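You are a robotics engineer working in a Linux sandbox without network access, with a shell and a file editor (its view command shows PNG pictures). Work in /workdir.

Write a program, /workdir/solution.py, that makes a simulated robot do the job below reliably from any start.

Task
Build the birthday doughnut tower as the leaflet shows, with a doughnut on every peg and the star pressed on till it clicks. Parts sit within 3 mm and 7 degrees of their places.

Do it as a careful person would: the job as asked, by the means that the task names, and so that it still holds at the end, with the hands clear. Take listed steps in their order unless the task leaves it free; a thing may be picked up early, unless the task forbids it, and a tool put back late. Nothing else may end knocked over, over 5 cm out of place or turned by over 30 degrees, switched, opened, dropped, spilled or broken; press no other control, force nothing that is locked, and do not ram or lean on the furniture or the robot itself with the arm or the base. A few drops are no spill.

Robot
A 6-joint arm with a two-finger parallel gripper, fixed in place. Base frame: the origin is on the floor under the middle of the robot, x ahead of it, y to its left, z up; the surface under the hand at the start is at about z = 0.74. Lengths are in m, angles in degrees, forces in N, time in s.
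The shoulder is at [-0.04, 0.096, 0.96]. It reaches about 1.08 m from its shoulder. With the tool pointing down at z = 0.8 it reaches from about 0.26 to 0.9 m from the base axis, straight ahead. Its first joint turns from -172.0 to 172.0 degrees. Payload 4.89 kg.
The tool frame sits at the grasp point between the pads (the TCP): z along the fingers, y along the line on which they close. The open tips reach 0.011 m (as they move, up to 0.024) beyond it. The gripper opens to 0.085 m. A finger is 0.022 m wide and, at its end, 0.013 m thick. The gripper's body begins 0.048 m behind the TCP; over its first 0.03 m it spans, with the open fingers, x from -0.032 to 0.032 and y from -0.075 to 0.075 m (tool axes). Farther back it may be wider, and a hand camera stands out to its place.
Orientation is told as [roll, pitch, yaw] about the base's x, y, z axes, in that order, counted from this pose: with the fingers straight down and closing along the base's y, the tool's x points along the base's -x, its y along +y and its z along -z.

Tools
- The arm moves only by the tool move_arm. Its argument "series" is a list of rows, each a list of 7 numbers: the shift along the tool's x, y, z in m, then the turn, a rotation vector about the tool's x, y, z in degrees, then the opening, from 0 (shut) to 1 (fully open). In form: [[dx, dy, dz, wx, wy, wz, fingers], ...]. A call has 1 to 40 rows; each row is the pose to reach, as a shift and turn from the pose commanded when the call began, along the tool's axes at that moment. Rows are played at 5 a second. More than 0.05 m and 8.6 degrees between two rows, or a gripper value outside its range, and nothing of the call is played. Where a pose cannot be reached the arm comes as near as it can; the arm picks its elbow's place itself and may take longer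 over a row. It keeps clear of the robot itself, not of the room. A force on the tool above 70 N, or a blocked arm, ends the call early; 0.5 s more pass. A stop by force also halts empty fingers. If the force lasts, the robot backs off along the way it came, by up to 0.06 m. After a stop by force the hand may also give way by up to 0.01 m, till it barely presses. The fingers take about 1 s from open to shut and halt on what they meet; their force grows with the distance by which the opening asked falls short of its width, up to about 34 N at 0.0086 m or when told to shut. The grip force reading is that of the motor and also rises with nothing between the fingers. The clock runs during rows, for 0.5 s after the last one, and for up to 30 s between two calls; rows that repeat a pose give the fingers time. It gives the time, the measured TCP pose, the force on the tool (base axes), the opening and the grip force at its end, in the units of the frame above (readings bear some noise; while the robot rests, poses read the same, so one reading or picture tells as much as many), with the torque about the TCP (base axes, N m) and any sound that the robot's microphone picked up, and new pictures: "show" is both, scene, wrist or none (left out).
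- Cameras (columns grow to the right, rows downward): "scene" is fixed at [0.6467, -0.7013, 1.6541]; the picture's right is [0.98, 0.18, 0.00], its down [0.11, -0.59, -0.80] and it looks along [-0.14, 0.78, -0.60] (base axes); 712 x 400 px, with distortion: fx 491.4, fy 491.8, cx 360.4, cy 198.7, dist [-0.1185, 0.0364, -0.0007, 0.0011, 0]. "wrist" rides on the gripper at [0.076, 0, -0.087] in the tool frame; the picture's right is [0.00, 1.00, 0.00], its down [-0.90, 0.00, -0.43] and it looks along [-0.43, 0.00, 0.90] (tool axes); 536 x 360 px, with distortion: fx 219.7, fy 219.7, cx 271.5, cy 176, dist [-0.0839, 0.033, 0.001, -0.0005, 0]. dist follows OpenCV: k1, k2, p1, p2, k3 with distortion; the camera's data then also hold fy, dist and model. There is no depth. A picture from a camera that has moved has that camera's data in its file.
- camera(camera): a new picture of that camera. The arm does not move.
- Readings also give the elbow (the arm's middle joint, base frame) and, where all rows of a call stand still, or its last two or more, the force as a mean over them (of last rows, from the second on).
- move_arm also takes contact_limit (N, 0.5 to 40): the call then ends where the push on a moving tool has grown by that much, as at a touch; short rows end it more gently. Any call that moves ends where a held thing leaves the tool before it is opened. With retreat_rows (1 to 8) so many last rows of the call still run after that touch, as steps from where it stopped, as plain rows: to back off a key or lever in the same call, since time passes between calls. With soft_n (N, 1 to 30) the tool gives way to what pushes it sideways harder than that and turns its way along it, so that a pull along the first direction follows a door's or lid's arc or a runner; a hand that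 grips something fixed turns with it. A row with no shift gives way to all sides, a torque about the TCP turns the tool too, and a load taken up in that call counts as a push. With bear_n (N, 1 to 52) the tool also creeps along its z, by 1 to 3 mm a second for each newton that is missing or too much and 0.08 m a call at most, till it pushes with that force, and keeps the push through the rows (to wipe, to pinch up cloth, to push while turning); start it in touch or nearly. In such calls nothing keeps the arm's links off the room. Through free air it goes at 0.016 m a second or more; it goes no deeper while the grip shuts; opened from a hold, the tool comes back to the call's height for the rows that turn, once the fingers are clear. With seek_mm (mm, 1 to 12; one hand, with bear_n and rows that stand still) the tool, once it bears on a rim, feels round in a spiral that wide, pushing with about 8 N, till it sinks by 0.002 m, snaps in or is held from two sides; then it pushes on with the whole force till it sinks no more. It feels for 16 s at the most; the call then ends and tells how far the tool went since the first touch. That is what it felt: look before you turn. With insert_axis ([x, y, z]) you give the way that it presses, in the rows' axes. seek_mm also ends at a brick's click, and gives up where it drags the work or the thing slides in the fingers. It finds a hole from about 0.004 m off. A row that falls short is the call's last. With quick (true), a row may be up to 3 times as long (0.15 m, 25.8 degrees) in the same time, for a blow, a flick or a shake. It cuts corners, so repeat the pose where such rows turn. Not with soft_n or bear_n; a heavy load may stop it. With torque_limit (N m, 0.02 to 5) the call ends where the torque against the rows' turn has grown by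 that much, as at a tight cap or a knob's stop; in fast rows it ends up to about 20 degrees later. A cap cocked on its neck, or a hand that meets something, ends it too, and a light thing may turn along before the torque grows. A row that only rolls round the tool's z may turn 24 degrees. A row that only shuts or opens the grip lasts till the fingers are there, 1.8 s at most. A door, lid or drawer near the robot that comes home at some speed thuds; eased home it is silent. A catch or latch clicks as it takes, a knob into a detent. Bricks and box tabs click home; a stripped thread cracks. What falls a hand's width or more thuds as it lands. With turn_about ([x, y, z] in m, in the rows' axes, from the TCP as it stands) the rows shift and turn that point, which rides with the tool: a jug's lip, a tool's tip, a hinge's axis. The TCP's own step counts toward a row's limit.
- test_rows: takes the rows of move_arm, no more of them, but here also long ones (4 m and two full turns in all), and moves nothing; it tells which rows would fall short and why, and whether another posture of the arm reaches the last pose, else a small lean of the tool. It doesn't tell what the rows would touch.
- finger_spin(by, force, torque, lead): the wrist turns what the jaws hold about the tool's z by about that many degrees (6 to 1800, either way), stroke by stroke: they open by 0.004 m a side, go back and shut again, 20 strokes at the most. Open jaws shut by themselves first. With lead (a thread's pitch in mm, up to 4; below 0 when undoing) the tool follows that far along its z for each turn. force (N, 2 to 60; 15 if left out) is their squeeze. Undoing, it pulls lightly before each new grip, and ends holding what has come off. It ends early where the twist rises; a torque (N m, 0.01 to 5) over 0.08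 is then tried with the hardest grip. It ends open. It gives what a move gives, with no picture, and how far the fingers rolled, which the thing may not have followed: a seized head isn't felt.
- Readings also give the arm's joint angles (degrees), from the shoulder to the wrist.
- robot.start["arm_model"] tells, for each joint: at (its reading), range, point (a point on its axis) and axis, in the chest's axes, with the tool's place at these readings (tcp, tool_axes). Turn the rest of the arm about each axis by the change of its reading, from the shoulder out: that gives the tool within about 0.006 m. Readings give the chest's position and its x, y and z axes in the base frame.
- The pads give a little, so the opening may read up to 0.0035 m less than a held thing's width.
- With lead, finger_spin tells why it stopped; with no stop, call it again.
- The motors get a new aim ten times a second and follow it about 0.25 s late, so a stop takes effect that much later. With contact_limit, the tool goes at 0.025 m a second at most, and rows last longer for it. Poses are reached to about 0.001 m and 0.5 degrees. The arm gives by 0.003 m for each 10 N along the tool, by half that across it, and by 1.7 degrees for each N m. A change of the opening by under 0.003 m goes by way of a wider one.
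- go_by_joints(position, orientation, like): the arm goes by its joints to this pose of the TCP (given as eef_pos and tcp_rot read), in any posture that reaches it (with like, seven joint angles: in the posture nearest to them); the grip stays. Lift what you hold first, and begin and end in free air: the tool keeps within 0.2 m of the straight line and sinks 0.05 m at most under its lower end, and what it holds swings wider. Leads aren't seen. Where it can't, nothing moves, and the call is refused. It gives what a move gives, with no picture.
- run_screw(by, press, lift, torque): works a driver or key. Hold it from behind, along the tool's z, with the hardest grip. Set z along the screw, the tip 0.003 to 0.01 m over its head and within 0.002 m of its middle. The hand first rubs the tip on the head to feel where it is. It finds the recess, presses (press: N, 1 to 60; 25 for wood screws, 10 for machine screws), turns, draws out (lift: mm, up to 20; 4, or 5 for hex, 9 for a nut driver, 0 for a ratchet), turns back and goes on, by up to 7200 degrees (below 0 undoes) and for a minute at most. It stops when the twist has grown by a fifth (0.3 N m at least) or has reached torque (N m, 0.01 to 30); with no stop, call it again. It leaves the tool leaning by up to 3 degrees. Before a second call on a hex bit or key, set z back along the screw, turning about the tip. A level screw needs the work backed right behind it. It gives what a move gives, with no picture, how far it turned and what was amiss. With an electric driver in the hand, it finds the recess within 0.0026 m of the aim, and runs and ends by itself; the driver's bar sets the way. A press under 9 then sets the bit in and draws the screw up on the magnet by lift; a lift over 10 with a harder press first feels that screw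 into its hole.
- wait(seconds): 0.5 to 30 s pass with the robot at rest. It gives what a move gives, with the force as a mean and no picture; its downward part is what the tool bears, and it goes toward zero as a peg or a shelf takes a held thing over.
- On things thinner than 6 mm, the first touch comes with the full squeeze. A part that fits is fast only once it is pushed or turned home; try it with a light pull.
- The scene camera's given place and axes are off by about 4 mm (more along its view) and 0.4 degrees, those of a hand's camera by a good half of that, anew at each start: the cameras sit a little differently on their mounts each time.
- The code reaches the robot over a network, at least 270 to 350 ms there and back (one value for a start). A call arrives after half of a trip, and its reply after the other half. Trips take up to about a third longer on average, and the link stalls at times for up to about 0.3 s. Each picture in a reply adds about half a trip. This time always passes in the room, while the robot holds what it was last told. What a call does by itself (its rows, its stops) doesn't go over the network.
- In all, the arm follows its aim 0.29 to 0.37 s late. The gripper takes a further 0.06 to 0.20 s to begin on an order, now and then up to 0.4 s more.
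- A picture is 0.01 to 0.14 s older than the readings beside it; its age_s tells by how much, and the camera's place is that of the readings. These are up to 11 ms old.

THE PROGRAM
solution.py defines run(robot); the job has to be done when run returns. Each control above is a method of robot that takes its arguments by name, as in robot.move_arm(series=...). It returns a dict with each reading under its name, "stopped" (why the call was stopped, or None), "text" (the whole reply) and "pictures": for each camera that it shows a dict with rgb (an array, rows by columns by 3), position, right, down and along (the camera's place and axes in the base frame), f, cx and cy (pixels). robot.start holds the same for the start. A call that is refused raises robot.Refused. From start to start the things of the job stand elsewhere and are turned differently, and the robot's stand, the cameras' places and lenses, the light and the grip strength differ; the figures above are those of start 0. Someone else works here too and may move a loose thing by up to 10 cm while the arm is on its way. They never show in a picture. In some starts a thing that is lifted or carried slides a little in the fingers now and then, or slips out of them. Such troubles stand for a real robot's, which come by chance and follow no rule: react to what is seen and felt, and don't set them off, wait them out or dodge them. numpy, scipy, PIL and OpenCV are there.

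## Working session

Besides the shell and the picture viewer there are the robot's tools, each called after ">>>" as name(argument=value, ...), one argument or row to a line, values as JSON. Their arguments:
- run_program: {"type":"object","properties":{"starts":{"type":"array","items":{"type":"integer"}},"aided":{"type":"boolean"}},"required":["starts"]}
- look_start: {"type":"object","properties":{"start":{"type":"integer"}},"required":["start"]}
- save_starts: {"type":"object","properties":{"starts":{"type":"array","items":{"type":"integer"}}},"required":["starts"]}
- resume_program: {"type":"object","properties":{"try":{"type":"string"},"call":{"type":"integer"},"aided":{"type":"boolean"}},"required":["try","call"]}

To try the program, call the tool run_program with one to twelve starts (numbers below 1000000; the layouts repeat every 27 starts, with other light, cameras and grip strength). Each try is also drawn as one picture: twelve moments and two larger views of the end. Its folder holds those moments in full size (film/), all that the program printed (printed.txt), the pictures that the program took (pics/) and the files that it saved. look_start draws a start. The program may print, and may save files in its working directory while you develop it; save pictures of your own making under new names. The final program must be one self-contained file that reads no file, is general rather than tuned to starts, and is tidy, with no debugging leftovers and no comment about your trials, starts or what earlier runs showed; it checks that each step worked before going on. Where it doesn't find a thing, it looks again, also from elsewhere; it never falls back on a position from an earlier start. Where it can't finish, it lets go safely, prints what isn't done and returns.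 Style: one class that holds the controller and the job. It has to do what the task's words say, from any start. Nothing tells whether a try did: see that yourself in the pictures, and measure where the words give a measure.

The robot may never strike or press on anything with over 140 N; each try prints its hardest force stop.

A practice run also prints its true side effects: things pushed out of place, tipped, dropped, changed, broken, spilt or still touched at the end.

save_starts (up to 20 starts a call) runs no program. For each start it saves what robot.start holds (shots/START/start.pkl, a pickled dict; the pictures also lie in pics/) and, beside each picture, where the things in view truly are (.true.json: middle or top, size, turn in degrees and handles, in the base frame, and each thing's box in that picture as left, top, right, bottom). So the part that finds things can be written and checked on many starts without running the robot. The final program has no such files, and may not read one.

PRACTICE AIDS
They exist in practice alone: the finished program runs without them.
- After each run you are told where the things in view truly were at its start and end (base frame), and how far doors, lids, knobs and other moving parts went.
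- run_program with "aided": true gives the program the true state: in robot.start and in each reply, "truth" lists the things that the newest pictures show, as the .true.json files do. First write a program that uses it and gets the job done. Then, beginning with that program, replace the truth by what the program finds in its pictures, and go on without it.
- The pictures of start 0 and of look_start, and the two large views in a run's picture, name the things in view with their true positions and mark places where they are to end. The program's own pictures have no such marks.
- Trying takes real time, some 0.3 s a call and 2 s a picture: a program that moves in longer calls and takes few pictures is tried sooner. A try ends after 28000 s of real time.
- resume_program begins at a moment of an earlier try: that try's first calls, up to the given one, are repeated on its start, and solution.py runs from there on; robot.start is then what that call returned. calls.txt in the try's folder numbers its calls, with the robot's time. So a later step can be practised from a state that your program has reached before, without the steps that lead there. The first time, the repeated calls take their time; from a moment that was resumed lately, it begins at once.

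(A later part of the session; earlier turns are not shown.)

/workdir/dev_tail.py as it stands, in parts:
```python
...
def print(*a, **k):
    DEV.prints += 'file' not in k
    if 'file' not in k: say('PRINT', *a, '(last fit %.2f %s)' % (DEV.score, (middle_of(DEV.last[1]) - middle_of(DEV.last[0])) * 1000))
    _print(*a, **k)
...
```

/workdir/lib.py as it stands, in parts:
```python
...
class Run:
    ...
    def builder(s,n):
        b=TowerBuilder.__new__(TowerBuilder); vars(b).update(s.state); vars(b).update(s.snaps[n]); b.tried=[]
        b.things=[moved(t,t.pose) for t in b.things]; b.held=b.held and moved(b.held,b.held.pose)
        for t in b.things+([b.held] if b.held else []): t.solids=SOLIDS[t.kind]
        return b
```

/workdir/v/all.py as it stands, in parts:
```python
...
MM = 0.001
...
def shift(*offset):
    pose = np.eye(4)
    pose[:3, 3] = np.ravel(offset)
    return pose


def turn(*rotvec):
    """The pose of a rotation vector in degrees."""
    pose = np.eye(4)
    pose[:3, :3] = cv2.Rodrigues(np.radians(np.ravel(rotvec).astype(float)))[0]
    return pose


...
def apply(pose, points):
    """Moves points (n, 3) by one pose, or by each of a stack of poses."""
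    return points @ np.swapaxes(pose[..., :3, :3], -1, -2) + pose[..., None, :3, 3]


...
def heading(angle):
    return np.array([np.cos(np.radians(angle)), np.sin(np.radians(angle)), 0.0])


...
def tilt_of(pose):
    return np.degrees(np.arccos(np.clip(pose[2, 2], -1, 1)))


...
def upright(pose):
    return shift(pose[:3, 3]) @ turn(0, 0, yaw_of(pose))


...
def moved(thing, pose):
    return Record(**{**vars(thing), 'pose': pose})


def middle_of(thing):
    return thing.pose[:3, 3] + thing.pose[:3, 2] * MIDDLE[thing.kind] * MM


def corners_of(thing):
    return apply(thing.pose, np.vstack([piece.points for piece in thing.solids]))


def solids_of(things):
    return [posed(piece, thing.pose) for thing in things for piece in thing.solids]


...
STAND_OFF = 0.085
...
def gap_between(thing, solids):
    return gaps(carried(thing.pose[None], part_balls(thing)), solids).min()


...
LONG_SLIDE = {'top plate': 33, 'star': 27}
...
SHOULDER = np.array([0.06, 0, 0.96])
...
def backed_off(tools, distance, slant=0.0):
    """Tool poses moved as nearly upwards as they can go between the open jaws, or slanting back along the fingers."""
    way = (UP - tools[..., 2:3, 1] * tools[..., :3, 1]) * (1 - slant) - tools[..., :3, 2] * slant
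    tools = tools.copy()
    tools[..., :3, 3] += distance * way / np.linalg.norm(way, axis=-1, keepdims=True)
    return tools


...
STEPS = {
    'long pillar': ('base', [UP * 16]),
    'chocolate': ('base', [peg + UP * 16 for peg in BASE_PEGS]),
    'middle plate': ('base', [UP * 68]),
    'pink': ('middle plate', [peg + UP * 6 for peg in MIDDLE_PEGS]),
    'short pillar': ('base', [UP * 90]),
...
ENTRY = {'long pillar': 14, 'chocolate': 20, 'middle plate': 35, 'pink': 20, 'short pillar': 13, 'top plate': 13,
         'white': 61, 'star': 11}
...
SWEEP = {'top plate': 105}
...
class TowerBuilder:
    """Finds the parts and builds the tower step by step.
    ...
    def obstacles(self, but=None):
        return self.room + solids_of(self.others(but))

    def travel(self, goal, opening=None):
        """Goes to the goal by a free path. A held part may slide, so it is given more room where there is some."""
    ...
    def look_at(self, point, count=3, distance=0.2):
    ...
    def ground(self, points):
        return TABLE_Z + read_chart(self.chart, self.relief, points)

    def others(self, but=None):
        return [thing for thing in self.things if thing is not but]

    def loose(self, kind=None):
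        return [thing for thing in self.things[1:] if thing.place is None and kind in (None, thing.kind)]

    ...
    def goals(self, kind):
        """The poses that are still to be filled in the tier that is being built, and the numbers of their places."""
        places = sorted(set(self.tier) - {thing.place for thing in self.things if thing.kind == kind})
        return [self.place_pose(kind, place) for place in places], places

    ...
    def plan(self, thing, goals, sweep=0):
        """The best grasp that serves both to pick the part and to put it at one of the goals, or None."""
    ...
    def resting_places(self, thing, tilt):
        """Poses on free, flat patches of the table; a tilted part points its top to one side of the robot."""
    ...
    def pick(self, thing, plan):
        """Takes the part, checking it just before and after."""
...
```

View /workdir/v/a.png

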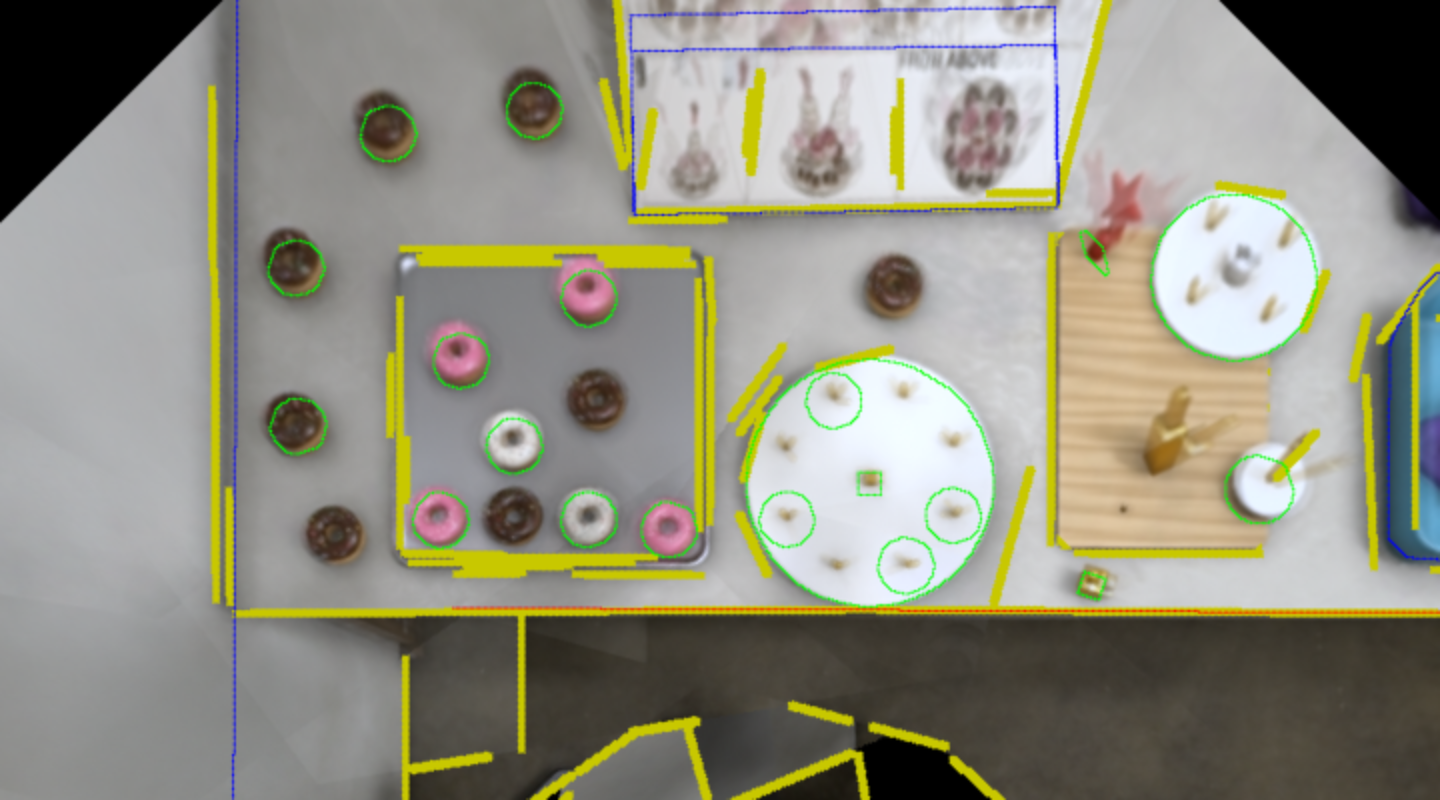

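```bash
cd /workdir && cat > t38.py <<'EOF'
from lib import *
import re
rng=np.random.default_rng(int(sys.argv[1])); bad=[]; T0=time.time()
def play(self,poses,opening=None,**k):
    self.opening=opening or self.opening; self.command=self.tool=poses[-1]; return {'stopped':None}
TowerBuilder.play=play; TowerBuilder.look=lambda s:None
stats={}
def attempt(label,f,info):
    stats.setdefault(label,[0,0])[1]+=1
    try: f(); return True
    except RuntimeError as e:
        stats[label][0]+=1; print(label,e,info,flush=True); return False
runs=sorted(glob.glob('runs/01[57]_start*')); cases=[]
for d in runs:
    for l in open(d+'/dev.txt'):
        m=re.match(r' *(\d+) +\d+ +\d+ plan ([a-z ]+) \[(.*?)\]',l)
        if m and not d.endswith('start25'): cases.append((d[5:],int(m[1]),m[2],np.array(m[3].split(),float)/1000))
R={}
for i in rng.permutation(len(cases)):
    if time.time()-T0>float(sys.argv[2]): break
    name,n,kind,at=cases[i]; r=R[name]=R.get(name) or Run(name)
    n=max(k for k in r.snaps if k<=n); b=r.builder(n); c=[t for t in b.loose(kind) if np.linalg.norm(middle_of(t)-at)<.02]
    if not c or tilt_of(c[0].pose)>30 or b.held: continue
    t=c[0]; b.tier=[0] if kind=='white' and not any(x.kind==kind and x.place==0 for x in b.things) else list(range(len(STEPS[kind][1])))
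    if gap_between(t,b.room)>.049 and rng.random()<.6: continue
    G=b.goals(kind)[0]
    if not G: continue
    best=None
    for _ in range(12):
        pose=shift(heading(rng.uniform(0,360))*rng.uniform(.04,.1))@upright(t.pose)@turn(0,0,rng.uniform(-30,30))
        c=corners_of(moved(t,pose)); pose=shift(0,0,min(b.ground(c).max(),.749)-c[:,2].min())@pose
        if gap_between(moved(t,pose),b.obstacles(but=t))>.01 and apply(np.linalg.inv(b.table),c)[:,0].min()>0:
            g=gap_between(moved(t,pose),b.room)+rng.uniform(0,.03)
            if best is None or g<best[0]: best=(g,pose)
    if not best: continue
    t.pose=best[1]
    info='%s %d %s %s reach %.2f gap leaflet %.0f wall %.0f things %.0f'%(name,n,kind,(middle_of(t)*1000).round(),np.hypot(*(middle_of(t)-SHOULDER)[:2]),*(1000*gap_between(t,x) for x in (b.room[:1],b.room[-3:],solids_of(b.others(t)))))
    if not attempt('look',lambda:b.look_at(middle_of(t)),info): continue
    p=b.plan(t,G,SWEEP.get(kind,0)); stats.setdefault('plan',[0,0])[1]+=1
    if not p:
        G=b.resting_places(t,0); p=b.plan(t,G); stats['plan'][0]+=not p; print('plan','aside' if p else 'NONE',info,flush=True)
        if not p: continue
    so=backed_off(p.pick.tool,STAND_OFF,p.pick.slant)
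    if not attempt('standoff',lambda:b.travel(so,p.pick.opening),info): continue
    attempt('back',lambda:b.look_at(middle_of(t)),info)
    b.things=b.others(t); b.held=moved(t,np.linalg.inv(p.grasp.pose)); b.width=b.held.width=p.grasp.width
    b.command=b.tool=so if p.pick.slant else shift(0,0,.025)@p.pick.tool
    attempt('carry',lambda:b.travel(shift(0,0,(ENTRY[kind]+LONG_SLIDE.get(kind,0)+10)*MM)@p.put.tool),info)
print(stats)
EOF
export OMP_NUM_THREADS=1; python t38.py 0 240 > v/o0.txt 2>&1 & python t38.py 1 240 > v/o1.txt 2>&1; wait; cat v/o0.txt v/o1.txt | cut -c1-150
```

```text
back no free path was found 015_start41 162 chocolate [ 34. 768. 752.] reach 0.77 gap leaflet 50 wall 40 things 50
back no free path was found 015_start41 201 chocolate [555. 862. 752.] reach 0.99 gap leaflet 50 wall 50 things 50
back no free path was found 015_start38 292 pink [  5. 823. 752.] reach 0.82 gap leaflet 50 wall 38 things 18
{'look': [0, 41], 'plan': [0, 41], 'standoff': [0, 41], 'back': [3, 41], 'carry': [0, 41]}
back no free path was found 017_start82 354 pink [579. 849. 752.] reach 0.99 gap leaflet 50 wall 50 things 50
{'look': [0, 51], 'plan': [0, 51], 'standoff': [0, 51], 'back': [1, 51], 'carry': [0, 51]}
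```

```bash
cd /workdir && ls && wc -l src/*.py && cat mk.sh && cat src/e_plan.py
```

```text
__pycache__
dev_tail.py
e0.npy
e1.py
e10.py
e2.py
e3.py
e4.py
e5.py
e6.py
e7.py
e8.py
e9.py
exp2_head.py
exp_head.py
exp_tail.py
geo.py
lib.py
m0.npy
meas.py
mk.sh
pics
runs
shots
solution.py
src
start0
sub.py
t1.py
t10.py
t11.py
t12.py
t13.py
t14.py
t15.py
t16.py
t17.py
t18.py
t19.py
t2.py
t20.py
t21.py
t22.py
t23.py
t24.py
t25.py
t26.py
t27.py
t28.py
t29.py
t3.py
t30.py
t31.py
t32.py
t33.py
t34.py
t35.py
t36.py
t37.py
t38.py
t4.py
t5.py
t6.py
t7.py
t8.py
t9.py
v
  196 src/a_geometry.py
  109 src/b_hand.py
  279 src/c_vision.py
  248 src/d_scene.py
  138 src/e_plan.py
  652 src/f_job.py
 1622 total
#!/bin/bash
cd /workdir
cat src/[a-f]_*.py > solution.py
[ "$1" != final ] && cat dev_tail.py >> solution.py
python -m py_compile solution.py && wc -l solution.py


# ---------------------------------------------------------------- the arm and its paths

SHOULDER = np.array([0.06, 0, 0.96])
UPPER_ARM, FOREARM, SIDE_STEP, WRIST_STEP, HAND_LENGTH = 0.425, 0.392, 0.134, 0.1, 0.242
LONGEST_SPAN = 0.808
CEILING = 1.14
# The ways to vary a path, plainest first: its rise, its bulge away from the robot, and the tool's straightening.
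DETOURS = sorted(product(np.arange(0, 0.34, 0.02), (0, 0.07, -0.07, 0.14, -0.14, -0.21), (0, 0.9)),
                 key=lambda way: way[0] + abs(way[1]) / 2.5 + way[2] / 15)


def posture(poses):
    """For each tool pose: the angle of the arm's last joint, balls that cover the arm, and its slack.

    The slack falls from 1 to 0 as the arm nears one of its limits, or its elbow the pole behind it.
    """
    across, along = poses[:, :3, 0], poses[:, :3, 2]
    wrist = poses[:, :3, 3] - HAND_LENGTH * along - SHOULDER
    radius = np.hypot(wrist[:, 0], wrist[:, 1])
    bearing = np.arctan2(wrist[:, 1], wrist[:, 0]) - np.arcsin(np.minimum(SIDE_STEP / radius, 1))
    side = np.c_[-np.sin(bearing), np.cos(bearing), 0 * bearing]
    spread = np.linalg.norm(np.cross(along, side), axis=1) + 1e-9
    step = np.cross(along, side) / spread[:, None]
    end = wrist - WRIST_STEP * step - SIDE_STEP * side
    span = np.linalg.norm(end, axis=1, keepdims=True)
    share = (UPPER_ARM ** 2 - FOREARM ** 2 + span ** 2) / (2 * span)
    elbow = (end * share + np.cross(end, side) * np.sqrt(np.maximum(UPPER_ARM ** 2 - share ** 2, 0))) / span
    roll = np.degrees(np.arctan2((np.cross(across, step) * along).sum(1), -(across * step).sum(1)))
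    centres = SHOULDER + np.stack([wrist, end + SIDE_STEP * side, end + SIDE_STEP * side / 2,
                                   *[end + (elbow - end) * k / 5 for k in range(6)],
                                   *[elbow * k / 5 + SIDE_STEP * side for k in (3, 4, 5)]], 1)
    bend = np.degrees(np.arctan2((np.cross(end - elbow, step) * side).sum(1), ((end - elbow) * step).sum(1)))
    off_pole = np.cross(elbow, side)[:, 2] + 0.105 - 0.17 * np.maximum(bearing - 1.3, 0)
    slack = np.min([(LONGEST_SPAN - span[:, 0]) / 0.04, (span[:, 0] - 0.24) / 0.05, (radius - 0.29) / 0.05,
                    off_pole / 0.03, (166 - abs(roll)) / 25, (150 - abs(wrap(bend + 13))) / 25,
                    (spread - 0.45) / 0.2], 0).clip(max=1)
    return Record(roll=roll, slack=slack, balls=np.concatenate([centres, np.full((*centres.shape[:2], 1), 0.07)], -1))


def bearing_of(point):
    return np.degrees(np.arctan2(point[1] - SHOULDER[1], point[0] - SHOULDER[0]))


def raised(pose, rise):
    """The pose lifted, and moved in or out as far as the arm's limits ask."""
    aside = np.array(sorted(range(-120, 121, 5), key=abs)) * MM
    poses = np.repeat(pose[None], len(aside), 0)
    poses[:, :3, 3] += aside[:, None] * heading(bearing_of(pose[:3, 3])) + UP * np.clip(CEILING - pose[2, 3], 0, rise)
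    return poses[np.argmax(posture(poses).slack > 0)]


def backed_off(tools, distance, slant=0.0):
    """Tool poses moved as nearly upwards as they can go between the open jaws, or slanting back along the fingers."""
    way = (UP - tools[..., 2:3, 1] * tools[..., :3, 1]) * (1 - slant) - tools[..., :3, 2] * slant
    tools = tools.copy()
    tools[..., :3, 3] += distance * way / np.linalg.norm(way, axis=-1, keepdims=True)
    return tools


def clearance(poses, balls, solids):
    """At each pose, the least gap that the arm and the balls on its tool keep from the solids and the table's rims."""
    body = np.concatenate([carried(poses, balls), posture(poses).balls], 1)
    return np.minimum(gaps(body, solids).min(1), (body[..., 2] - body[..., 3]).min(1) - TABLE_Z - 0.012)


def find_route(start, goal, balls, solids, margin, table=None):
    """The lowest free way up, across and down, as tool poses, or None. Given a table, it keeps off its front edge."""
    ends = np.array([start, goal])
    tight, least_slack = min(clearance(ends, balls, solids).min(), 4 * MM) - 2 * MM, min(posture(ends).slack.min(), 0)
    outward = heading(bearing_of(ends[:, :3, 3].mean(0)))
    twist = wrap(bearing_of(goal[:3, 3]) - bearing_of(start[:3, 3])) - np.diff(posture(ends).roll)[0]
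    for rise, bulge, straighten in DETOURS:
        over_start, over_goal = raised(start, rise), raised(goal, rise)
        legs = [glide(start, over_start), glide(over_start, over_goal, 0.03, 6.5, twist, bulge * outward, straighten),
                glide(over_goal, goal)]
        route = np.concatenate([legs[0], [over_start], legs[1], [over_goal], legs[2]])
        arm, inside = posture(route), np.ones(1) if table is None else (np.linalg.inv(table) @ route)[:, 0, 3]
        if (arm.slack.min() > least_slack - 0.03 and abs(np.diff(arm.roll)).max() < 45
                and inside.min() > min(inside[0], inside[-1], 0.1) - 0.02):
            gap = clearance(route, balls, solids)
            if gap.min() > tight and gap[len(legs[0]):-len(legs[2])].min() > margin:
                return route
    return None


def find_vantages(point, distance, count, balls, solids):
    """Free tool poses whose camera looks at the point from well apart directions, in the order of the wrist's turn."""
    sight = turn(0, -CAMERA_LEAN, 0)[:3, 2]
    choices = np.array(list(product((1, 1.25, 1.55, 1.9), (-15, 0, 15, 30, 45), range(0, 360, 20))))
    poses = np.array([shift(point) @ aim(yaw, tilt) @ shift(-CAMERA_AT - far * distance * sight)
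                      for far, tilt, yaw in choices])
    arm, sights = posture(poses), poses[:, :3, :3] @ sight
    lines = point - sights[:, None] * np.arange(0.04, distance, 0.02)[:, None]
    hidden = gaps(np.concatenate([lines, np.full((*lines.shape[:2], 1), 0.01)], -1), solids).min(1) < 0
    cost = 2 * choices[:, 0] + abs(choices[:, 1] - 5) / 45 + abs(arm.roll) / 250 + 1.5 * hidden
    cost[(arm.slack < 0.2) | (clearance(poses, balls, solids) < 0.025)] = np.inf
    chosen = []
    while len(chosen) < count and np.isfinite(cost.min()):
        chosen.append(cost.argmin())
        cost = cost + 3 * ramp(-np.linalg.norm(sights - sights[chosen[-1]], axis=1), -0.8, 0)
    return poses[sorted(chosen, key=lambda index: arm.roll[index])]


def crowding(gap, enough):
    """The cost of coming closer than enough."""
    return np.where(gap > 1 * MM, 4 * ramp(-gap, -enough, 0) ** 2, np.inf)


def rate_holds(tools, part, width, manners, solids, ground, limit):
    """For each tool pose that holds the part: the cost of coming and going there, and the number of the best manner.

    A manner is the opening beyond the part's width, the slant of the way, and its cost; ground gives the height
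    of the low things. Costs above the limit may be given as endless.
    """
    arm, shut = posture(tools), hand_balls(round(width / MM))
    floor = np.clip(corners_of(part)[:, 2].min(), TABLE_Z, TABLE_Z + 0.012)
    lowest = (tools[:, 2, :3] @ shut[:, :3].T - shut[:, 3]).min(1) + tools[:, 2, 3]
    plain = crowding(lowest - floor, 4.5 * MM) + 2 * (1 + tools[:, 2, 2]) + abs(arm.roll) / 400
    plain[(arm.slack <= 0) | (tools[:, 2, 2] > 0.05) | (abs(tools[:, 2, 1]) > 0.75)] = np.inf
    if (plain < limit).any():
        plain[plain < limit] += crowding(gaps(carried(tools[plain < limit], shut), solids, 0.01), 4 * MM).max(1)
    costs, own = np.full((len(manners), len(tools)), np.inf), solids_of([part])
    enough = np.array([2.5] * len(own) + [5 if piece.paint == 'plate' else 10 for piece in solids] + [1]) * MM
    for row, (extra, slant, cost) in enumerate(manners):
        usable = plain + cost + 1.5 * (1 - arm.slack) ** 2 < np.minimum(costs.min(0), limit)
        if usable.any() and width + extra <= FULL_OPENING:
            stops = ((0, 0), (0.015, 0), (0.04, slant), (STAND_OFF, slant))
            way = np.concatenate([backed_off(tools[usable], *stop) for stop in stops])
            hand, arms = carried(way, hand_balls(round((width + extra) / MM))), posture(way)
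            gap = gaps(np.concatenate([hand, arms.balls], 1), own + solids, 0.01).reshape(4, usable.sum(), -1).min(0)
            slack, low = arms.slack.reshape(4, -1).min(0), hand[:usable.sum()]
            smooth = np.ptp(arms.roll.reshape(4, -1), axis=0) < 45
            strain = np.where((slack > 0) & smooth, 1.5 * (1 - slack) ** 2, np.inf)
            overlap = ramp((ground(low[..., :3]) - low[..., 2] + low[..., 3]).max(1), -3 * MM, 2 * MM)
            costs[row, usable] = plain[usable] + cost + strain + crowding(gap, enough).max(1) + 1.5 * overlap
    return costs.min(0), costs.argmin(0)
```

```bash
cd /workdir && cat src/f_job.py
```

```text
# ---------------------------------------------------------------- the job

# The leaflet's steps in their order: the part that gives the frame, and the places in that frame (mm).
STEPS = {
    'long pillar': ('base', [UP * 16]),
    'chocolate': ('base', [peg + UP * 16 for peg in BASE_PEGS]),
    'middle plate': ('base', [UP * 68]),
    'pink': ('middle plate', [peg + UP * 6 for peg in MIDDLE_PEGS]),
    'short pillar': ('base', [UP * 90]),
    'top plate': ('base', [UP * 120]),
    'white': ('top plate', [UP * 18, UP * 41]),
    'star': ('top plate', [UP * 68]),
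}
# How far (mm) each part goes down over its peg.
ENTRY = {'long pillar': 14, 'chocolate': 20, 'middle plate': 35, 'pink': 20, 'short pillar': 13, 'top plate': 13,
         'white': 61, 'star': 11}
# The tilt at which a part lies on the table, or from which a doughnut topples onto its underside.
LYING = {'long pillar': 90, 'short pillar': 90, 'top plate': 116, 'star': 96, **dict.fromkeys(DOUGHNUTS, 72)}
# Where fits of two parts cover the same pixels, the larger part is the likelier one.
HEAD_START = {'middle plate': 0.3, 'top plate': 0.2, 'long pillar': 0.15}
# How far the tool may have to turn a part over its place to find the fit.
SWEEP = {'top plate': 105}
# Manners of coming to a part and of leaving it: (opening beyond its width, slant of the way, cost).
PICKING = ((16 * MM, 0, 0), (11 * MM, 0, 0.3), (7 * MM, 0, 0.9), (11 * MM, 0.8, 1.2), (7 * MM, 0.8, 1.8))
RELEASING = ((9 * MM, 0, 0), (6 * MM, 0, 0.4), (42 * MM, 0, 1.5))
# Rounds of stations over the table: (radius, bearings, tilt).
SURVEYS = ([(0.52, (5, 30, 55, 80), 0), (0.58, (80, 55, 30, 5), 22)],
           [(0.42, (-15, 17, 42, 67, 95), -8), (0.62, (70, 45, 18, -10), 10)])
# The least share of a thing's outline that the pictures must bear out.
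PASS_SCORE = 0.4
# How far from its place a part may be measured and pass.
FIT = 2.6 * MM
# Points on the tool by which two of its poses are told apart.
TELLTALES = np.array([[0, 0, 0], [0.06, 0, 0], [0, 0, -0.1]])


class TowerBuilder:
    """Finds the parts and builds the tower step by step.

    A step that goes wrong raises RuntimeError; the builder then looks again and makes a new plan.
    """

    def __init__(self, robot):
        self.robot = robot
        self.held, self.clicked = None, False
        self.read(robot.start)
        self.command, self.opening = self.tool, FULL_OPENING
        self.gain, self.mount = np.ones(3, np.float32), np.eye(4)
        self.things, self.room, self.tried, self.tier = [], [], [], []
        self.table = self.chart = self.relief = self.trouble_at = None
        self.surveys = 0

    # ------------------------------------------------------------ moving

    def read(self, reply):
        attitude = Rotation.from_euler('xyz', reply['tcp_rot'], degrees=True).as_rotvec(degrees=True)
        self.tool, self.width = shift(reply['eef_pos']) @ turn(attitude) @ FINGERS_DOWN, reply['width']
        sounds = str(reply.get('heard'))
        if 'snap' in sounds or 'pop' in sounds:
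            self.clicked = sounds.rfind('snap') > sounds.rfind('pop')

    def play(self, poses, opening=None, **options):
        """Runs the tool through the poses, and gives the last reply. Only a touch that was asked for may end it."""
        self.opening = self.opening if opening is None else opening
        while True:
            steps = np.linalg.inv(self.command) @ np.array(poses[:40])
            turns = Rotation.from_matrix(steps[:, :3, :3]).as_rotvec(degrees=True)
            count = max(np.cumprod(np.linalg.norm(turns, axis=1) < 150).sum(), 1)
            rows = np.c_[steps[:, :3, 3], turns, np.full(len(steps), self.opening / FULL_OPENING)][:count]
            reply = self.robot.move_arm(series=rows.tolist(), **options)
            self.read(reply)
            stopped = reply['stopped'] or next((key for key in reply if 'out of reach' in key), '')
            self.command, poses = self.tool if stopped else poses[count - 1], poses[count:]
            if self.held and ('left the tool' in stopped or self.width < self.held.width - 3.5 * MM):
                kind, self.held, self.trouble_at = self.held.kind, None, self.tool[:3, 3]
                raise RuntimeError(f'the {kind} slipped out of the fingers')
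            if stopped and 'as was asked' not in stopped:
                raise RuntimeError(f'the arm was stopped: {stopped}')
            if stopped or not len(poses):
                return reply

    def slide(self, goal, step=0.01, touch=None):
        """Goes straight to the goal. With a touch (N) it stops there, and tells whether it did."""
        start, options = self.command, {'contact_limit': touch} if touch else {}
        if not self.play([*glide(start, goal, step, 4), goal], **options)['stopped']:
            return False
        way = goal[:3, 3] - start[:3, 3]
        self.command = shift(way * ((self.tool - goal)[:3, 3] @ way) / max(way @ way, 1e-9)) @ goal
        return True

    def rise(self, height, step=0.015):
        self.slide(shift(0, 0, height) @ self.command, step)

    def balls(self, opening=None):
        """Balls that cover the hand and what it holds, in the tool's frame."""
        if self.held:
            load = carried(self.held.pose[None], part_balls(self.held))[0]
            return np.vstack([hand_balls(round(self.width / MM)), load])
        return hand_balls(round((opening or self.opening) / MM))

    def obstacles(self, but=None):
        return self.room + solids_of(self.others(but))

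    def travel(self, goal, opening=None):
        """Goes to the goal by a free path. A held part may slide, so it is given more room where there is some."""
        for margin in (0.03, 0.016, 0.007) if self.held else (0.016, 0.007):
            route = find_route(self.command, goal, self.balls(opening), self.obstacles(), margin,
                               self.table if self.held else None)
            if route is not None:
                return self.play(route, opening)
        raise RuntimeError('no free path was found')

    # ------------------------------------------------------------ seeing

    def look(self):
        """Comes to rest and gives a view from the wrist."""
        shot = self.play([self.command] * 2, show='wrist')['pictures']['wrist']
        drift = np.linalg.inv(self.command) @ self.tool
        self.command = self.command @ shift(0.2 * drift[:3, 3]) @ turn(0.2 * rotvec_of(drift))
        return make_view(shot, self.gain, self.mount, self.tool, self.width)

    def look_at(self, point, count=3, distance=0.2):
        opening, views = None if self.held else FULL_OPENING, []
        vantages = find_vantages(point, distance, count, self.balls(opening), self.obstacles())
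        if len(vantages) < 2:
            raise RuntimeError('no place to look from was found')
        rolls = posture(np.array([self.command, vantages[0], vantages[-1]])).roll
        for vantage in vantages[::1 if abs(rolls[1] - rolls[0]) < abs(rolls[2] - rolls[0]) else -1]:
            self.travel(vantage, opening)
            views.append(self.look())
        return views

    def survey(self):
        """Views of the whole table; each survey uses other stations than the last."""
        views, self.surveys = [], self.surveys + 1
        for radius, bearings, tilt in SURVEYS[(self.surveys - 1) % len(SURVEYS)]:
            for bearing in bearings:
                station = shift(SHOULDER + radius * heading(bearing) + 0.12 * UP) @ aim(bearing, tilt)
                station = raised(station, 0)
                if clearance(station[None], self.balls(), self.obstacles())[0] > 0.02:
                    self.travel(station, FULL_OPENING)
                    views.append(self.look())
        return views

    def learn_room(self):
        """Surveys the table, calibrates the camera on the base, and finds the parts and what must be kept clear of."""
        self.slide(raised(self.command, 1.08 - self.command[2, 3]), 0.02)
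        self.things, views = [], self.survey()
        gain = white_balance(views)
        self.gain = self.gain * gain
        for view in views:
            view.rgb *= gain
        self.chart = make_chart(SHOULDER + 0.55 * heading(50), 0.72, 2 * MM)
        self.room = find_leaflet(views)
        base = find_base(views, self.chart)
        if base is None:
            views += self.survey()
            base = find_base(views, self.chart)
        if base is None:
            raise RuntimeError('the base was not found')
        self.things = [base]
        close = self.look_at(middle_of(base), 4, 0.25)
        for _ in range(2):
            base, self.mount = calibrate(best_turn(base, close), close + best_views(views, middle_of(base)))
        if fit(base, close, np.zeros(6)).score < 0.65:
            raise RuntimeError('the base and its pegs were not made out')
        views += close
        for view in views:
            view.pose = view.given @ self.mount
        picture = blend(self.chart, TABLE_Z + 6 * MM, views, lambda view: view.rgb, 8)
        edges = straight_edges(self.chart, picture.mean(2))
        self.table, self.relief = find_table(edges, SHOULDER), find_relief(self.chart, picture, edges)
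        self.things = [square_up(base, self.table)]
        self.room = find_leaflet(views) + find_clutter(self.chart, picture)
        self.take_stock(views, self.chart.centre, self.chart.reach)
        leftmost = max(apply(np.linalg.inv(self.table), corners_of(thing))[:, 1].max() for thing in self.things)
        self.room += walls(self.table, find_wall(self.chart, picture.mean(2), self.table, leftmost))
        return True

    def ground(self, points):
        return TABLE_Z + read_chart(self.chart, self.relief, points)

    def others(self, but=None):
        return [thing for thing in self.things if thing is not but]

    def loose(self, kind=None):
        return [thing for thing in self.things[1:] if thing.place is None and kind in (None, thing.kind)]

    def lacking(self, kind):
        return len(STEPS[kind][1]) - sum(thing.kind == kind for thing in self.things)

    def take_stock(self, views, centre, reach, highest=0.012):
        """Checks the loose parts within reach of the centre, and searches there for those that are lacking."""
        candidates, checked = [], set()
        for thing in self.loose():
            near = best_views(views, middle_of(thing))
            if near and np.linalg.norm((middle_of(thing) - centre)[:2]) < reach:
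                checked.add(id(thing))
                candidates.append(settle(thing, near, self.others(thing)))
                if thing.kind not in DOUGHNUTS or candidates[-1].score < 0.6:
                    candidates.append(search(thing.kind, middle_of(thing), near, self.others(thing)))
        self.things = [thing for thing in self.things if id(thing) not in checked]
        self.accept([candidate for candidate in candidates if candidate.score > 0.6], views)
        chart = make_chart(centre, reach, 3 * MM)
        marked = lru_cache(maxsize=None)(lambda mark: seeds(mark, views, chart, highest))
        for kinds, tumbled, least in ((('middle plate', *DOUGHNUTS), False, 0.55), (STEPS, True, PASS_SCORE)):
            for kind in filter(self.lacking, kinds):
                for mark in MARKS[kind][:None if tumbled else 1]:
                    free = [seed for seed in marked(mark) if self.is_vacant(kind, seed) and best_views(views, seed)]
                    candidates += [search(kind, seed, best_views(views, seed), self.things, tumbled)
                                   for seed in free[:self.lacking(kind) + 3]]
            self.accept([one for one in candidates if one.kind in kinds and one.score > least], views)

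    def is_vacant(self, kind, point):
        """Whether the point is on the table and not taken by anything that could be mistaken for such a part."""
        solids = [piece for piece in self.obstacles() if piece.paint in (None, *LOOKALIKES[kind])]
        return gap_at(point, solids) > 3 * MM and apply(np.linalg.inv(self.table), point[None])[0, 0] > -0.01

    def accept(self, candidates, views):
        """Takes on the best of the candidates that rest on something and don't overlap, as far as they are lacking."""
        for thing in sorted(candidates, key=lambda one: -one.score - HEAD_START.get(one.kind, 0)):
            middle = middle_of(thing)
            rests = corners_of(thing)[:, 2].min() < TABLE_Z + 0.025 or gap_between(thing, solids_of(self.things)) < 0.01
            if rests and self.lacking(thing.kind) and self.is_vacant(thing.kind, middle):
                ranges = [np.linalg.norm(view.pose[:3, 3] - middle) for view in best_views(views, middle)]
                thing.sure = sum(far < 0.3 for far in ranges) >= 2 and len(views) < 6
                self.things.append(thing)

    def inspect(self, thing):
        point = self.trouble_at = middle_of(thing)
        self.take_stock(self.look_at(point), point, 0.13, max(corners_of(thing)[:, 2].min() - TABLE_Z, 0.012))

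    def hunt(self, kind):
        """Looks for a lacking part: first round where the trouble was, then over the whole table."""
        if self.trouble_at is not None:
            point, self.trouble_at = np.r_[self.trouble_at[:2], TABLE_Z + 0.02], None
            self.take_stock(self.look_at(point, 3, 0.27), point, 0.22, self.highest_rest(point, 0.22))
        if not self.loose(kind):
            views = self.survey()
            self.take_stock(views, self.chart.centre, self.chart.reach)
        if not self.loose(kind):
            point = middle_of(self.things[0])
            self.take_stock(self.look_at(point, 4, 0.27), point, 0.2, self.highest_rest(point, 0))

    def highest_rest(self, point, reach):
        """How high over the table a part near the point may have come to rest."""
        if np.linalg.norm((point - middle_of(self.things[0]))[:2]) > reach + 0.12:
            return 0.012
        return corners_of(self.tower())[:, 2].max() - TABLE_Z

    # ------------------------------------------------------------ the tower

    def built(self):
        return [self.things[0], *[thing for thing in self.things if thing.place is not None]]

    def tower(self):
        """The base with all that is built on it, as one thing."""
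        base = moved(self.things[0], self.things[0].pose)
        base.solids = [posed(piece, np.linalg.inv(base.pose)) for piece in solids_of(self.built())]
        return base

    def in_hand(self, view):
        return [moved(self.held, view.tool @ self.held.pose)] if self.held else []

    def check_tower(self, view):
        """Whether the view shows the tower where it was."""
        tower = self.tower()
        seen = fit(tower, [view], (5, 5, 0, 0, 0, 2), self.loose() + self.in_hand(view))
        return seen.score > PASS_SCORE and distance_between(seen.pose, tower.pose) < 2 * MM

    def locate_tower(self, views=None):
        views, tower = views or self.look_at(middle_of(self.things[0]), 3, 0.27), self.tower()
        for view in views:
< truncated lines 276-355 >
...se], grasp, PICKING, solids, limit - grasp.cost)
            put = pick and self.best_hold(thing, goals, grasp, RELEASING, solids, limit - grasp.cost - pick.cost, sweep)
            if put:
                best, limit = Record(grasp=grasp, pick=pick, put=put), grasp.cost + pick.cost + put.cost - 0.05
            if grasp.cost > limit:
                break
        return best

    def resting_places(self, thing, tilt):
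        """Poses on free, flat patches of the table; a tilted part points its top to one side of the robot."""
        size = np.linalg.norm(corners_of(thing) - middle_of(thing), axis=1).max()
        spots = apply(self.table, block(np.arange(0.05 + size, 0.45, 0.02), np.arange(-1, 1, 0.02), (0,)))
        patch = [heading(angle) * size * share for angle in range(0, 360, 20) for share in (0.3, 0.65, 1)]
        heights = self.ground(spots[:, None] + patch)
        space = gaps(np.c_[spots + 0.025 * UP, np.full(len(spots), size)][:, None], self.obstacles(but=thing)).min(1)
        cost = (np.linalg.norm(spots - middle_of(thing), axis=1) / 2 - 6 * space + 30 * np.ptp(heights, axis=1)
                + abs(np.linalg.norm((spots - SHOULDER)[:, :2], axis=1) - 0.6))
        cost[space < 0.012], poses = np.inf, []
        while len(poses) < 6 and np.isfinite(cost.min()):
            spot, floor = spots[cost.argmin()], heights[cost.argmin()].max()
            cost[np.linalg.norm(spots - spot, axis=1) < 0.06] = np.inf
            for aside in (-90, 90) if thing.kind in DOUGHNUTS else (-35, 35):
                pose = (shift(spot) @ turn(0, 0, bearing_of(spot) - 90 + aside) @ turn(tilt, 0, 0)
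                        @ shift(0, 0, -MIDDLE[thing.kind] * MM))
                poses.append(shift(0, 0, floor - corners_of(moved(thing, pose))[:, 2].min()) @ pose)
        return poses

    # ------------------------------------------------------------ handling

    def pick(self, thing, plan):
        """Takes the part, checking it just before and after."""
        tool, slant, grasp = plan.pick.tool, plan.pick.slant, plan.grasp
        self.tried.append(tool)
        self.travel(backed_off(tool, STAND_OFF, slant), plan.pick.opening)
        self.trouble_at, thing.sure = middle_of(thing), False
        seen = fit(thing, [self.look()], (4, 4, 1, 1, 1, 3), self.others(thing))
        if seen.score < PASS_SCORE or np.linalg.norm(middle_of(seen) - middle_of(thing)) > 4 * MM:
            raise RuntimeError(f'the {thing.kind} is not where it was')
        tool = shift(middle_of(seen) - middle_of(thing)) @ tool
        self.slide(backed_off(tool, 0.06, slant))
        if (slant and self.slide(backed_off(tool, 0.01), 5 * MM, touch=4)) or self.slide(tool, 5 * MM, touch=4):
            if distance_between(self.tool, tool) > 3 * MM:
                self.slide(backed_off(tool, STAND_OFF, slant))
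                raise RuntimeError(f'the fingers met something on the way to the {thing.kind}')
            self.rise(1.5 * MM)
        self.play([self.command], grasp.width - 6 * MM if thing.kind in DOUGHNUTS else 0)
        if not -3.5 * MM < self.width - grasp.width < 2.5 * MM:
            self.play([self.command], plan.pick.opening)
            self.slide(backed_off(tool, STAND_OFF, slant))
            raise RuntimeError(f'the fingers did not get the {thing.kind}')
        miss = (np.linalg.inv(self.tool) @ tool)[:3, 3] * [1, 0, 1]
        self.things, self.held = self.others(thing), moved(thing, shift(miss) @ np.linalg.inv(grasp.pose))
        self.held.width, self.held.solids = self.width, SOLIDS[thing.kind]
        self.lift_clear(0.015 if slant else 0.025)
        if slant:
            self.slide(backed_off(tool, STAND_OFF, slant))
        self.check_grip(self.look())

    def lift_clear(self, height):
        """Lifts the held part by a height, and off its peg if it is on one."""
        on_peg = gap_between(moved(self.held, self.tool @ self.held.pose), solids_of([self.tower()])) < 0
        self.rise(height + on_peg * ENTRY[self.held.kind] * MM, 8 * MM)

    def check_grip(self, view):
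        seen = find_in_hand(self.in_hand(view)[0], view)
        if seen.score > 0.3:
            self.held.pose = np.linalg.inv(view.tool) @ seen.pose

    def carry(self, goals, height, sweep=0):
        """Brings the held part over the best of the goals, and gives the way to put it there with a view from above."""
        for _ in range(4):
            before = self.held.pose
            put = self.best_hold(self.held, goals, Record(pose=np.linalg.inv(before), width=self.width),
                                 RELEASING, self.obstacles(), sweep=sweep)
            if put is None:
                break
            hover = shift(0, 0, height) @ put.tool
            if distance_between(hover, self.command) < 0.012 and np.linalg.norm(rotvec_of(hover.T @ self.command)) < 15:
                self.slide(hover)
            else:
                self.travel(hover)
            put.view = self.look()
            self.check_grip(put.view)
            slip = np.linalg.inv(before) @ self.held.pose
            if np.linalg.norm(slip[:3, 3]) < 3 * MM and np.linalg.norm(rotvec_of(slip)) < 4:
                return put
        raise RuntimeError(f'the {self.held.kind} cannot be put down as it is held')

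    def lower(self, goal, touch):
        """Lets the held part down at the goal till it touches, and tells how far above the goal it is."""
        self.slide(shift(0, 0, -4 * MM) @ goal @ np.linalg.inv(self.held.pose), 3 * MM, touch)
        return (self.tool @ self.held.pose - goal)[2, 3]

    def hold_over(self, goal, height):
        self.slide(shift(0, 0, height) @ goal @ np.linalg.inv(self.held.pose), 5 * MM)

    def let_go(self, opening, pose):
        """Opens, backs off, and gives the part's record."""
        thing, self.held = moved(self.held, pose), None
        self.things.append(thing)
        self.play([self.command], opening)
        self.slide(backed_off(self.command, 0.02), 7 * MM)
        self.slide(backed_off(self.command, STAND_OFF - 0.02), 0.02)
        return thing

    def set_down(self, goals):
        """Puts the held part on the table."""
        put = self.carry(goals, 0.03)
        goal = goals[put.index] @ put.spin
        self.hold_over(goal, 0.015)
        self.lower(shift(0, 0, -8 * MM) @ goal, 3)
        self.let_go(put.opening, self.tool @ self.held.pose)

    def feel_for_square(self, goal):
        """Turns the top plate step by step till its hidden socket drops over the pillar.

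        The socket's lead-in twists the pillar to the end of its play; a turn on and a little back centres both.
        """
        before = -np.inf
        for angle in range(0, SWEEP['top plate'], 5):
            height = self.lower(goal @ turn(0, 0, angle), 3)
            if height < before - 6 * MM:
                self.held.pose = np.linalg.inv(self.tool) @ shift(0, 0, -height) @ self.tool @ self.held.pose
                for more in (11, 6.5):
                    self.hold_over(goal @ turn(0, 0, angle + more), 2 * MM)
                return goal @ turn(0, 0, angle + 6.5)
            before = height
            for more in (0, 5):
                self.hold_over(goal @ turn(0, 0, angle + more), height + (ENTRY['top plate'] + 3) * MM)
        return None

    def centre_on(self, goal):
        """Centres a doughnut that has touched down. The touch tells how far from the camera it really is."""
        held = self.tool @ self.held.pose
        sight = held[:3, 3] + UP * 0.015 - apply(self.tool, CAMERA_AT[None])[0]
        farther = sight / sight[2] * np.clip((goal - held)[2, 3], -2 * MM, 2 * MM)
        self.held.pose = np.linalg.inv(self.tool) @ shift(farther / 2) @ held
        for _ in range(3):
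            miss = (goal - self.tool @ self.held.pose)[:3, 3]
            if np.hypot(*miss[:2]) < 0.7 * MM:
                break
            self.slide(shift(*miss[:2], 0.3 * MM) @ self.command)

    def seat(self, goal):
        """Lets the held part down over its peg and presses it home; tells whether it got there."""
        kind = self.held.kind
        if kind == 'top plate':
            goal = self.feel_for_square(goal)
            if goal is None:
                return False
        self.clicked = False
        height = self.lower(goal, 3)
        if height > 4 * MM:
            height = self.lower(goal, 6)
        if kind in DOUGHNUTS:
            if height < 7 * MM:
                self.centre_on(goal)
            return height < 7 * MM
        if height < (ENTRY[kind] - 3) * MM:
            height = self.lower(goal, 15)
            if kind == 'star' and not self.clicked:
                self.lower(shift(0, 0, -4 * MM) @ goal, 28)
        return self.clicked or height < 4 * MM

    def install(self):
        """Puts the held part in its place on the tower."""
        kind, failures = self.held.kind, 0
        for _ in range(5):
            goals, places = self.goals(kind)
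            height = (ENTRY[kind] + LONG_SLIDE.get(kind, 0) + 10) * MM - (goals[0] - self.place_pose(kind, 0))[2, 3]
            put = self.carry(goals, height, SWEEP.get(kind, 0))
            if not self.check_tower(put.view):
                before = self.things[0].pose
                self.locate_tower()
                if self.things[0].pose is not before:
                    continue
                put = self.carry(goals, height, SWEEP.get(kind, 0))
            goal = goals[put.index] @ put.spin
            self.hold_over(goal, height - 5 * MM)
            if self.seat(goal):
                thing = self.let_go(put.opening, goal)
                thing.place = places[put.index]
                if not self.confirm(thing, [self.look()], 4 * MM):
                    raise RuntimeError(f'the {kind} does not seem to sit in its place')
                return
            self.rise((goal - self.command @ self.held.pose)[2, 3] + height, 6 * MM)
            self.locate_tower()
            failures += 1
            if failures == 2:
                break
        raise RuntimeError(f'the {kind} would not go into its place')

    def shift_aside(self, things):
        """Moves one of the parts to a free patch, upright if that can be done; tells whether a way was found."""
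        for upright_first, thing in product((True, False), things):
            if not thing.sure:
                self.inspect(thing)
                return True
            rests = self.resting_places(thing, 0 if upright_first else LYING.get(thing.kind, 0))
            plan = self.plan(thing, rests)
            if plan:
                self.pick(thing, plan)
                self.set_down(rests)
                return True
        return False

    def advance(self, kind):
        """Does the next thing that brings a part of this kind closer to its place."""
        goals, places = self.goals(kind)
        room_needed = solids_of([make_thing(kind, goal) for goal in goals])
        in_the_way = [thing for thing in self.loose() if gap_between(thing, room_needed) < 3 * MM]
        if self.shift_aside([thing for thing in in_the_way if thing.kind != kind]):
            return
        loose = sorted([thing for thing in in_the_way if thing.kind == kind] or self.loose(kind),
                       key=lambda thing: np.linalg.norm(middle_of(thing) - SHOULDER))
        if not loose:
            return self.hunt(kind)
        for thing in loose:
            if not thing.sure:
                return self.inspect(thing)
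            thing.place = next((place for place in places if self.sits_at(thing, place, 1.6 * MM)), None)
            if thing.place is not None:
                return
            plan = self.plan(thing, goals, SWEEP.get(kind, 0))
            if plan:
                self.pick(thing, plan)
                return self.install()
        neighbours = [thing for thing in self.loose()
                      if thing.kind != kind and gap_between(thing, solids_of(loose)) < 0.04]
        if not self.shift_aside(loose) and not self.shift_aside(neighbours):
            for thing in loose:
                thing.sure = False
            raise RuntimeError(f'no way to grasp the {kind} was found')

    def free_hand(self):
        """Leaves the hand empty and clear of everything. A part that it holds is put on a free patch of the table."""
        if self.held:
            self.lift_clear(0.02)
            part = moved(self.held, self.tool @ self.held.pose)
            rests = self.resting_places(part, 0)
            for goals in (rests, self.resting_places(part, LYING.get(part.kind, 0))):
                if self.held:
                    with suppress(RuntimeError):
                        self.set_down(goals)
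            if self.held:
                spot = rests[0][:3, 3]
                self.travel(shift(spot + 0.09 * UP) @ aim(bearing_of(spot)))
                self.slide(shift(spot) @ aim(bearing_of(spot)), 4 * MM, touch=3)
                self.let_go(self.width + 9 * MM, self.tool @ self.held.pose)
        elif clearance(self.command[None], self.balls(), self.obstacles())[0] < 0.01:
            self.slide(raised(self.command, 0.05), 0.015)

    def persist(self, action, tries, failure):
        """Repeats an action, through whatever setbacks, till it tells that it is done."""
        setbacks = []
        for _ in range(tries):
            try:
                self.free_hand()
                if action():
                    return
            except (RuntimeError, self.robot.Refused) as setback:
                print(f'Setback: {setback}.')
                setbacks.append(str(setback))
                if setbacks.count(str(setback)) > 5:
                    break
        raise RuntimeError(failure)

    def build_tier(self, kind, places):
        """Fills places of one height. The first checks are stricter, to leave a margin where that can be had."""
        tolerances = chain((2 * MM, 2 * MM), repeat(FIT))

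        def work():
            if self.goals(kind)[0]:
                self.advance(kind)
                return False
            return self.check_tier(kind, next(tolerances))

        self.tier, self.tried = places, []
        self.persist(work, 4 * len(places) + 20, f'the step with the {kind} could not be finished')

    def build(self):
        undone = list(STEPS)
        try:
            self.persist(self.learn_room, 3, 'the parts could not be made out')
            for kind, (_, offsets) in STEPS.items():
                for _, places in groupby(range(len(offsets)), key=lambda place: offsets[place][2]):
                    self.build_tier(kind, list(places))
                undone.remove(kind)
            print('The tower is built, and the star has clicked.')
        except (RuntimeError, self.robot.Refused) as setback:
            print(f'Stopped, as {setback}. Not done: {", ".join(undone)}.')
        with suppress(RuntimeError, self.robot.Refused):
            self.free_hand()
            self.slide(raised(self.command, 0.08), 0.02)


def run(robot):
    TowerBuilder(robot).build()
```

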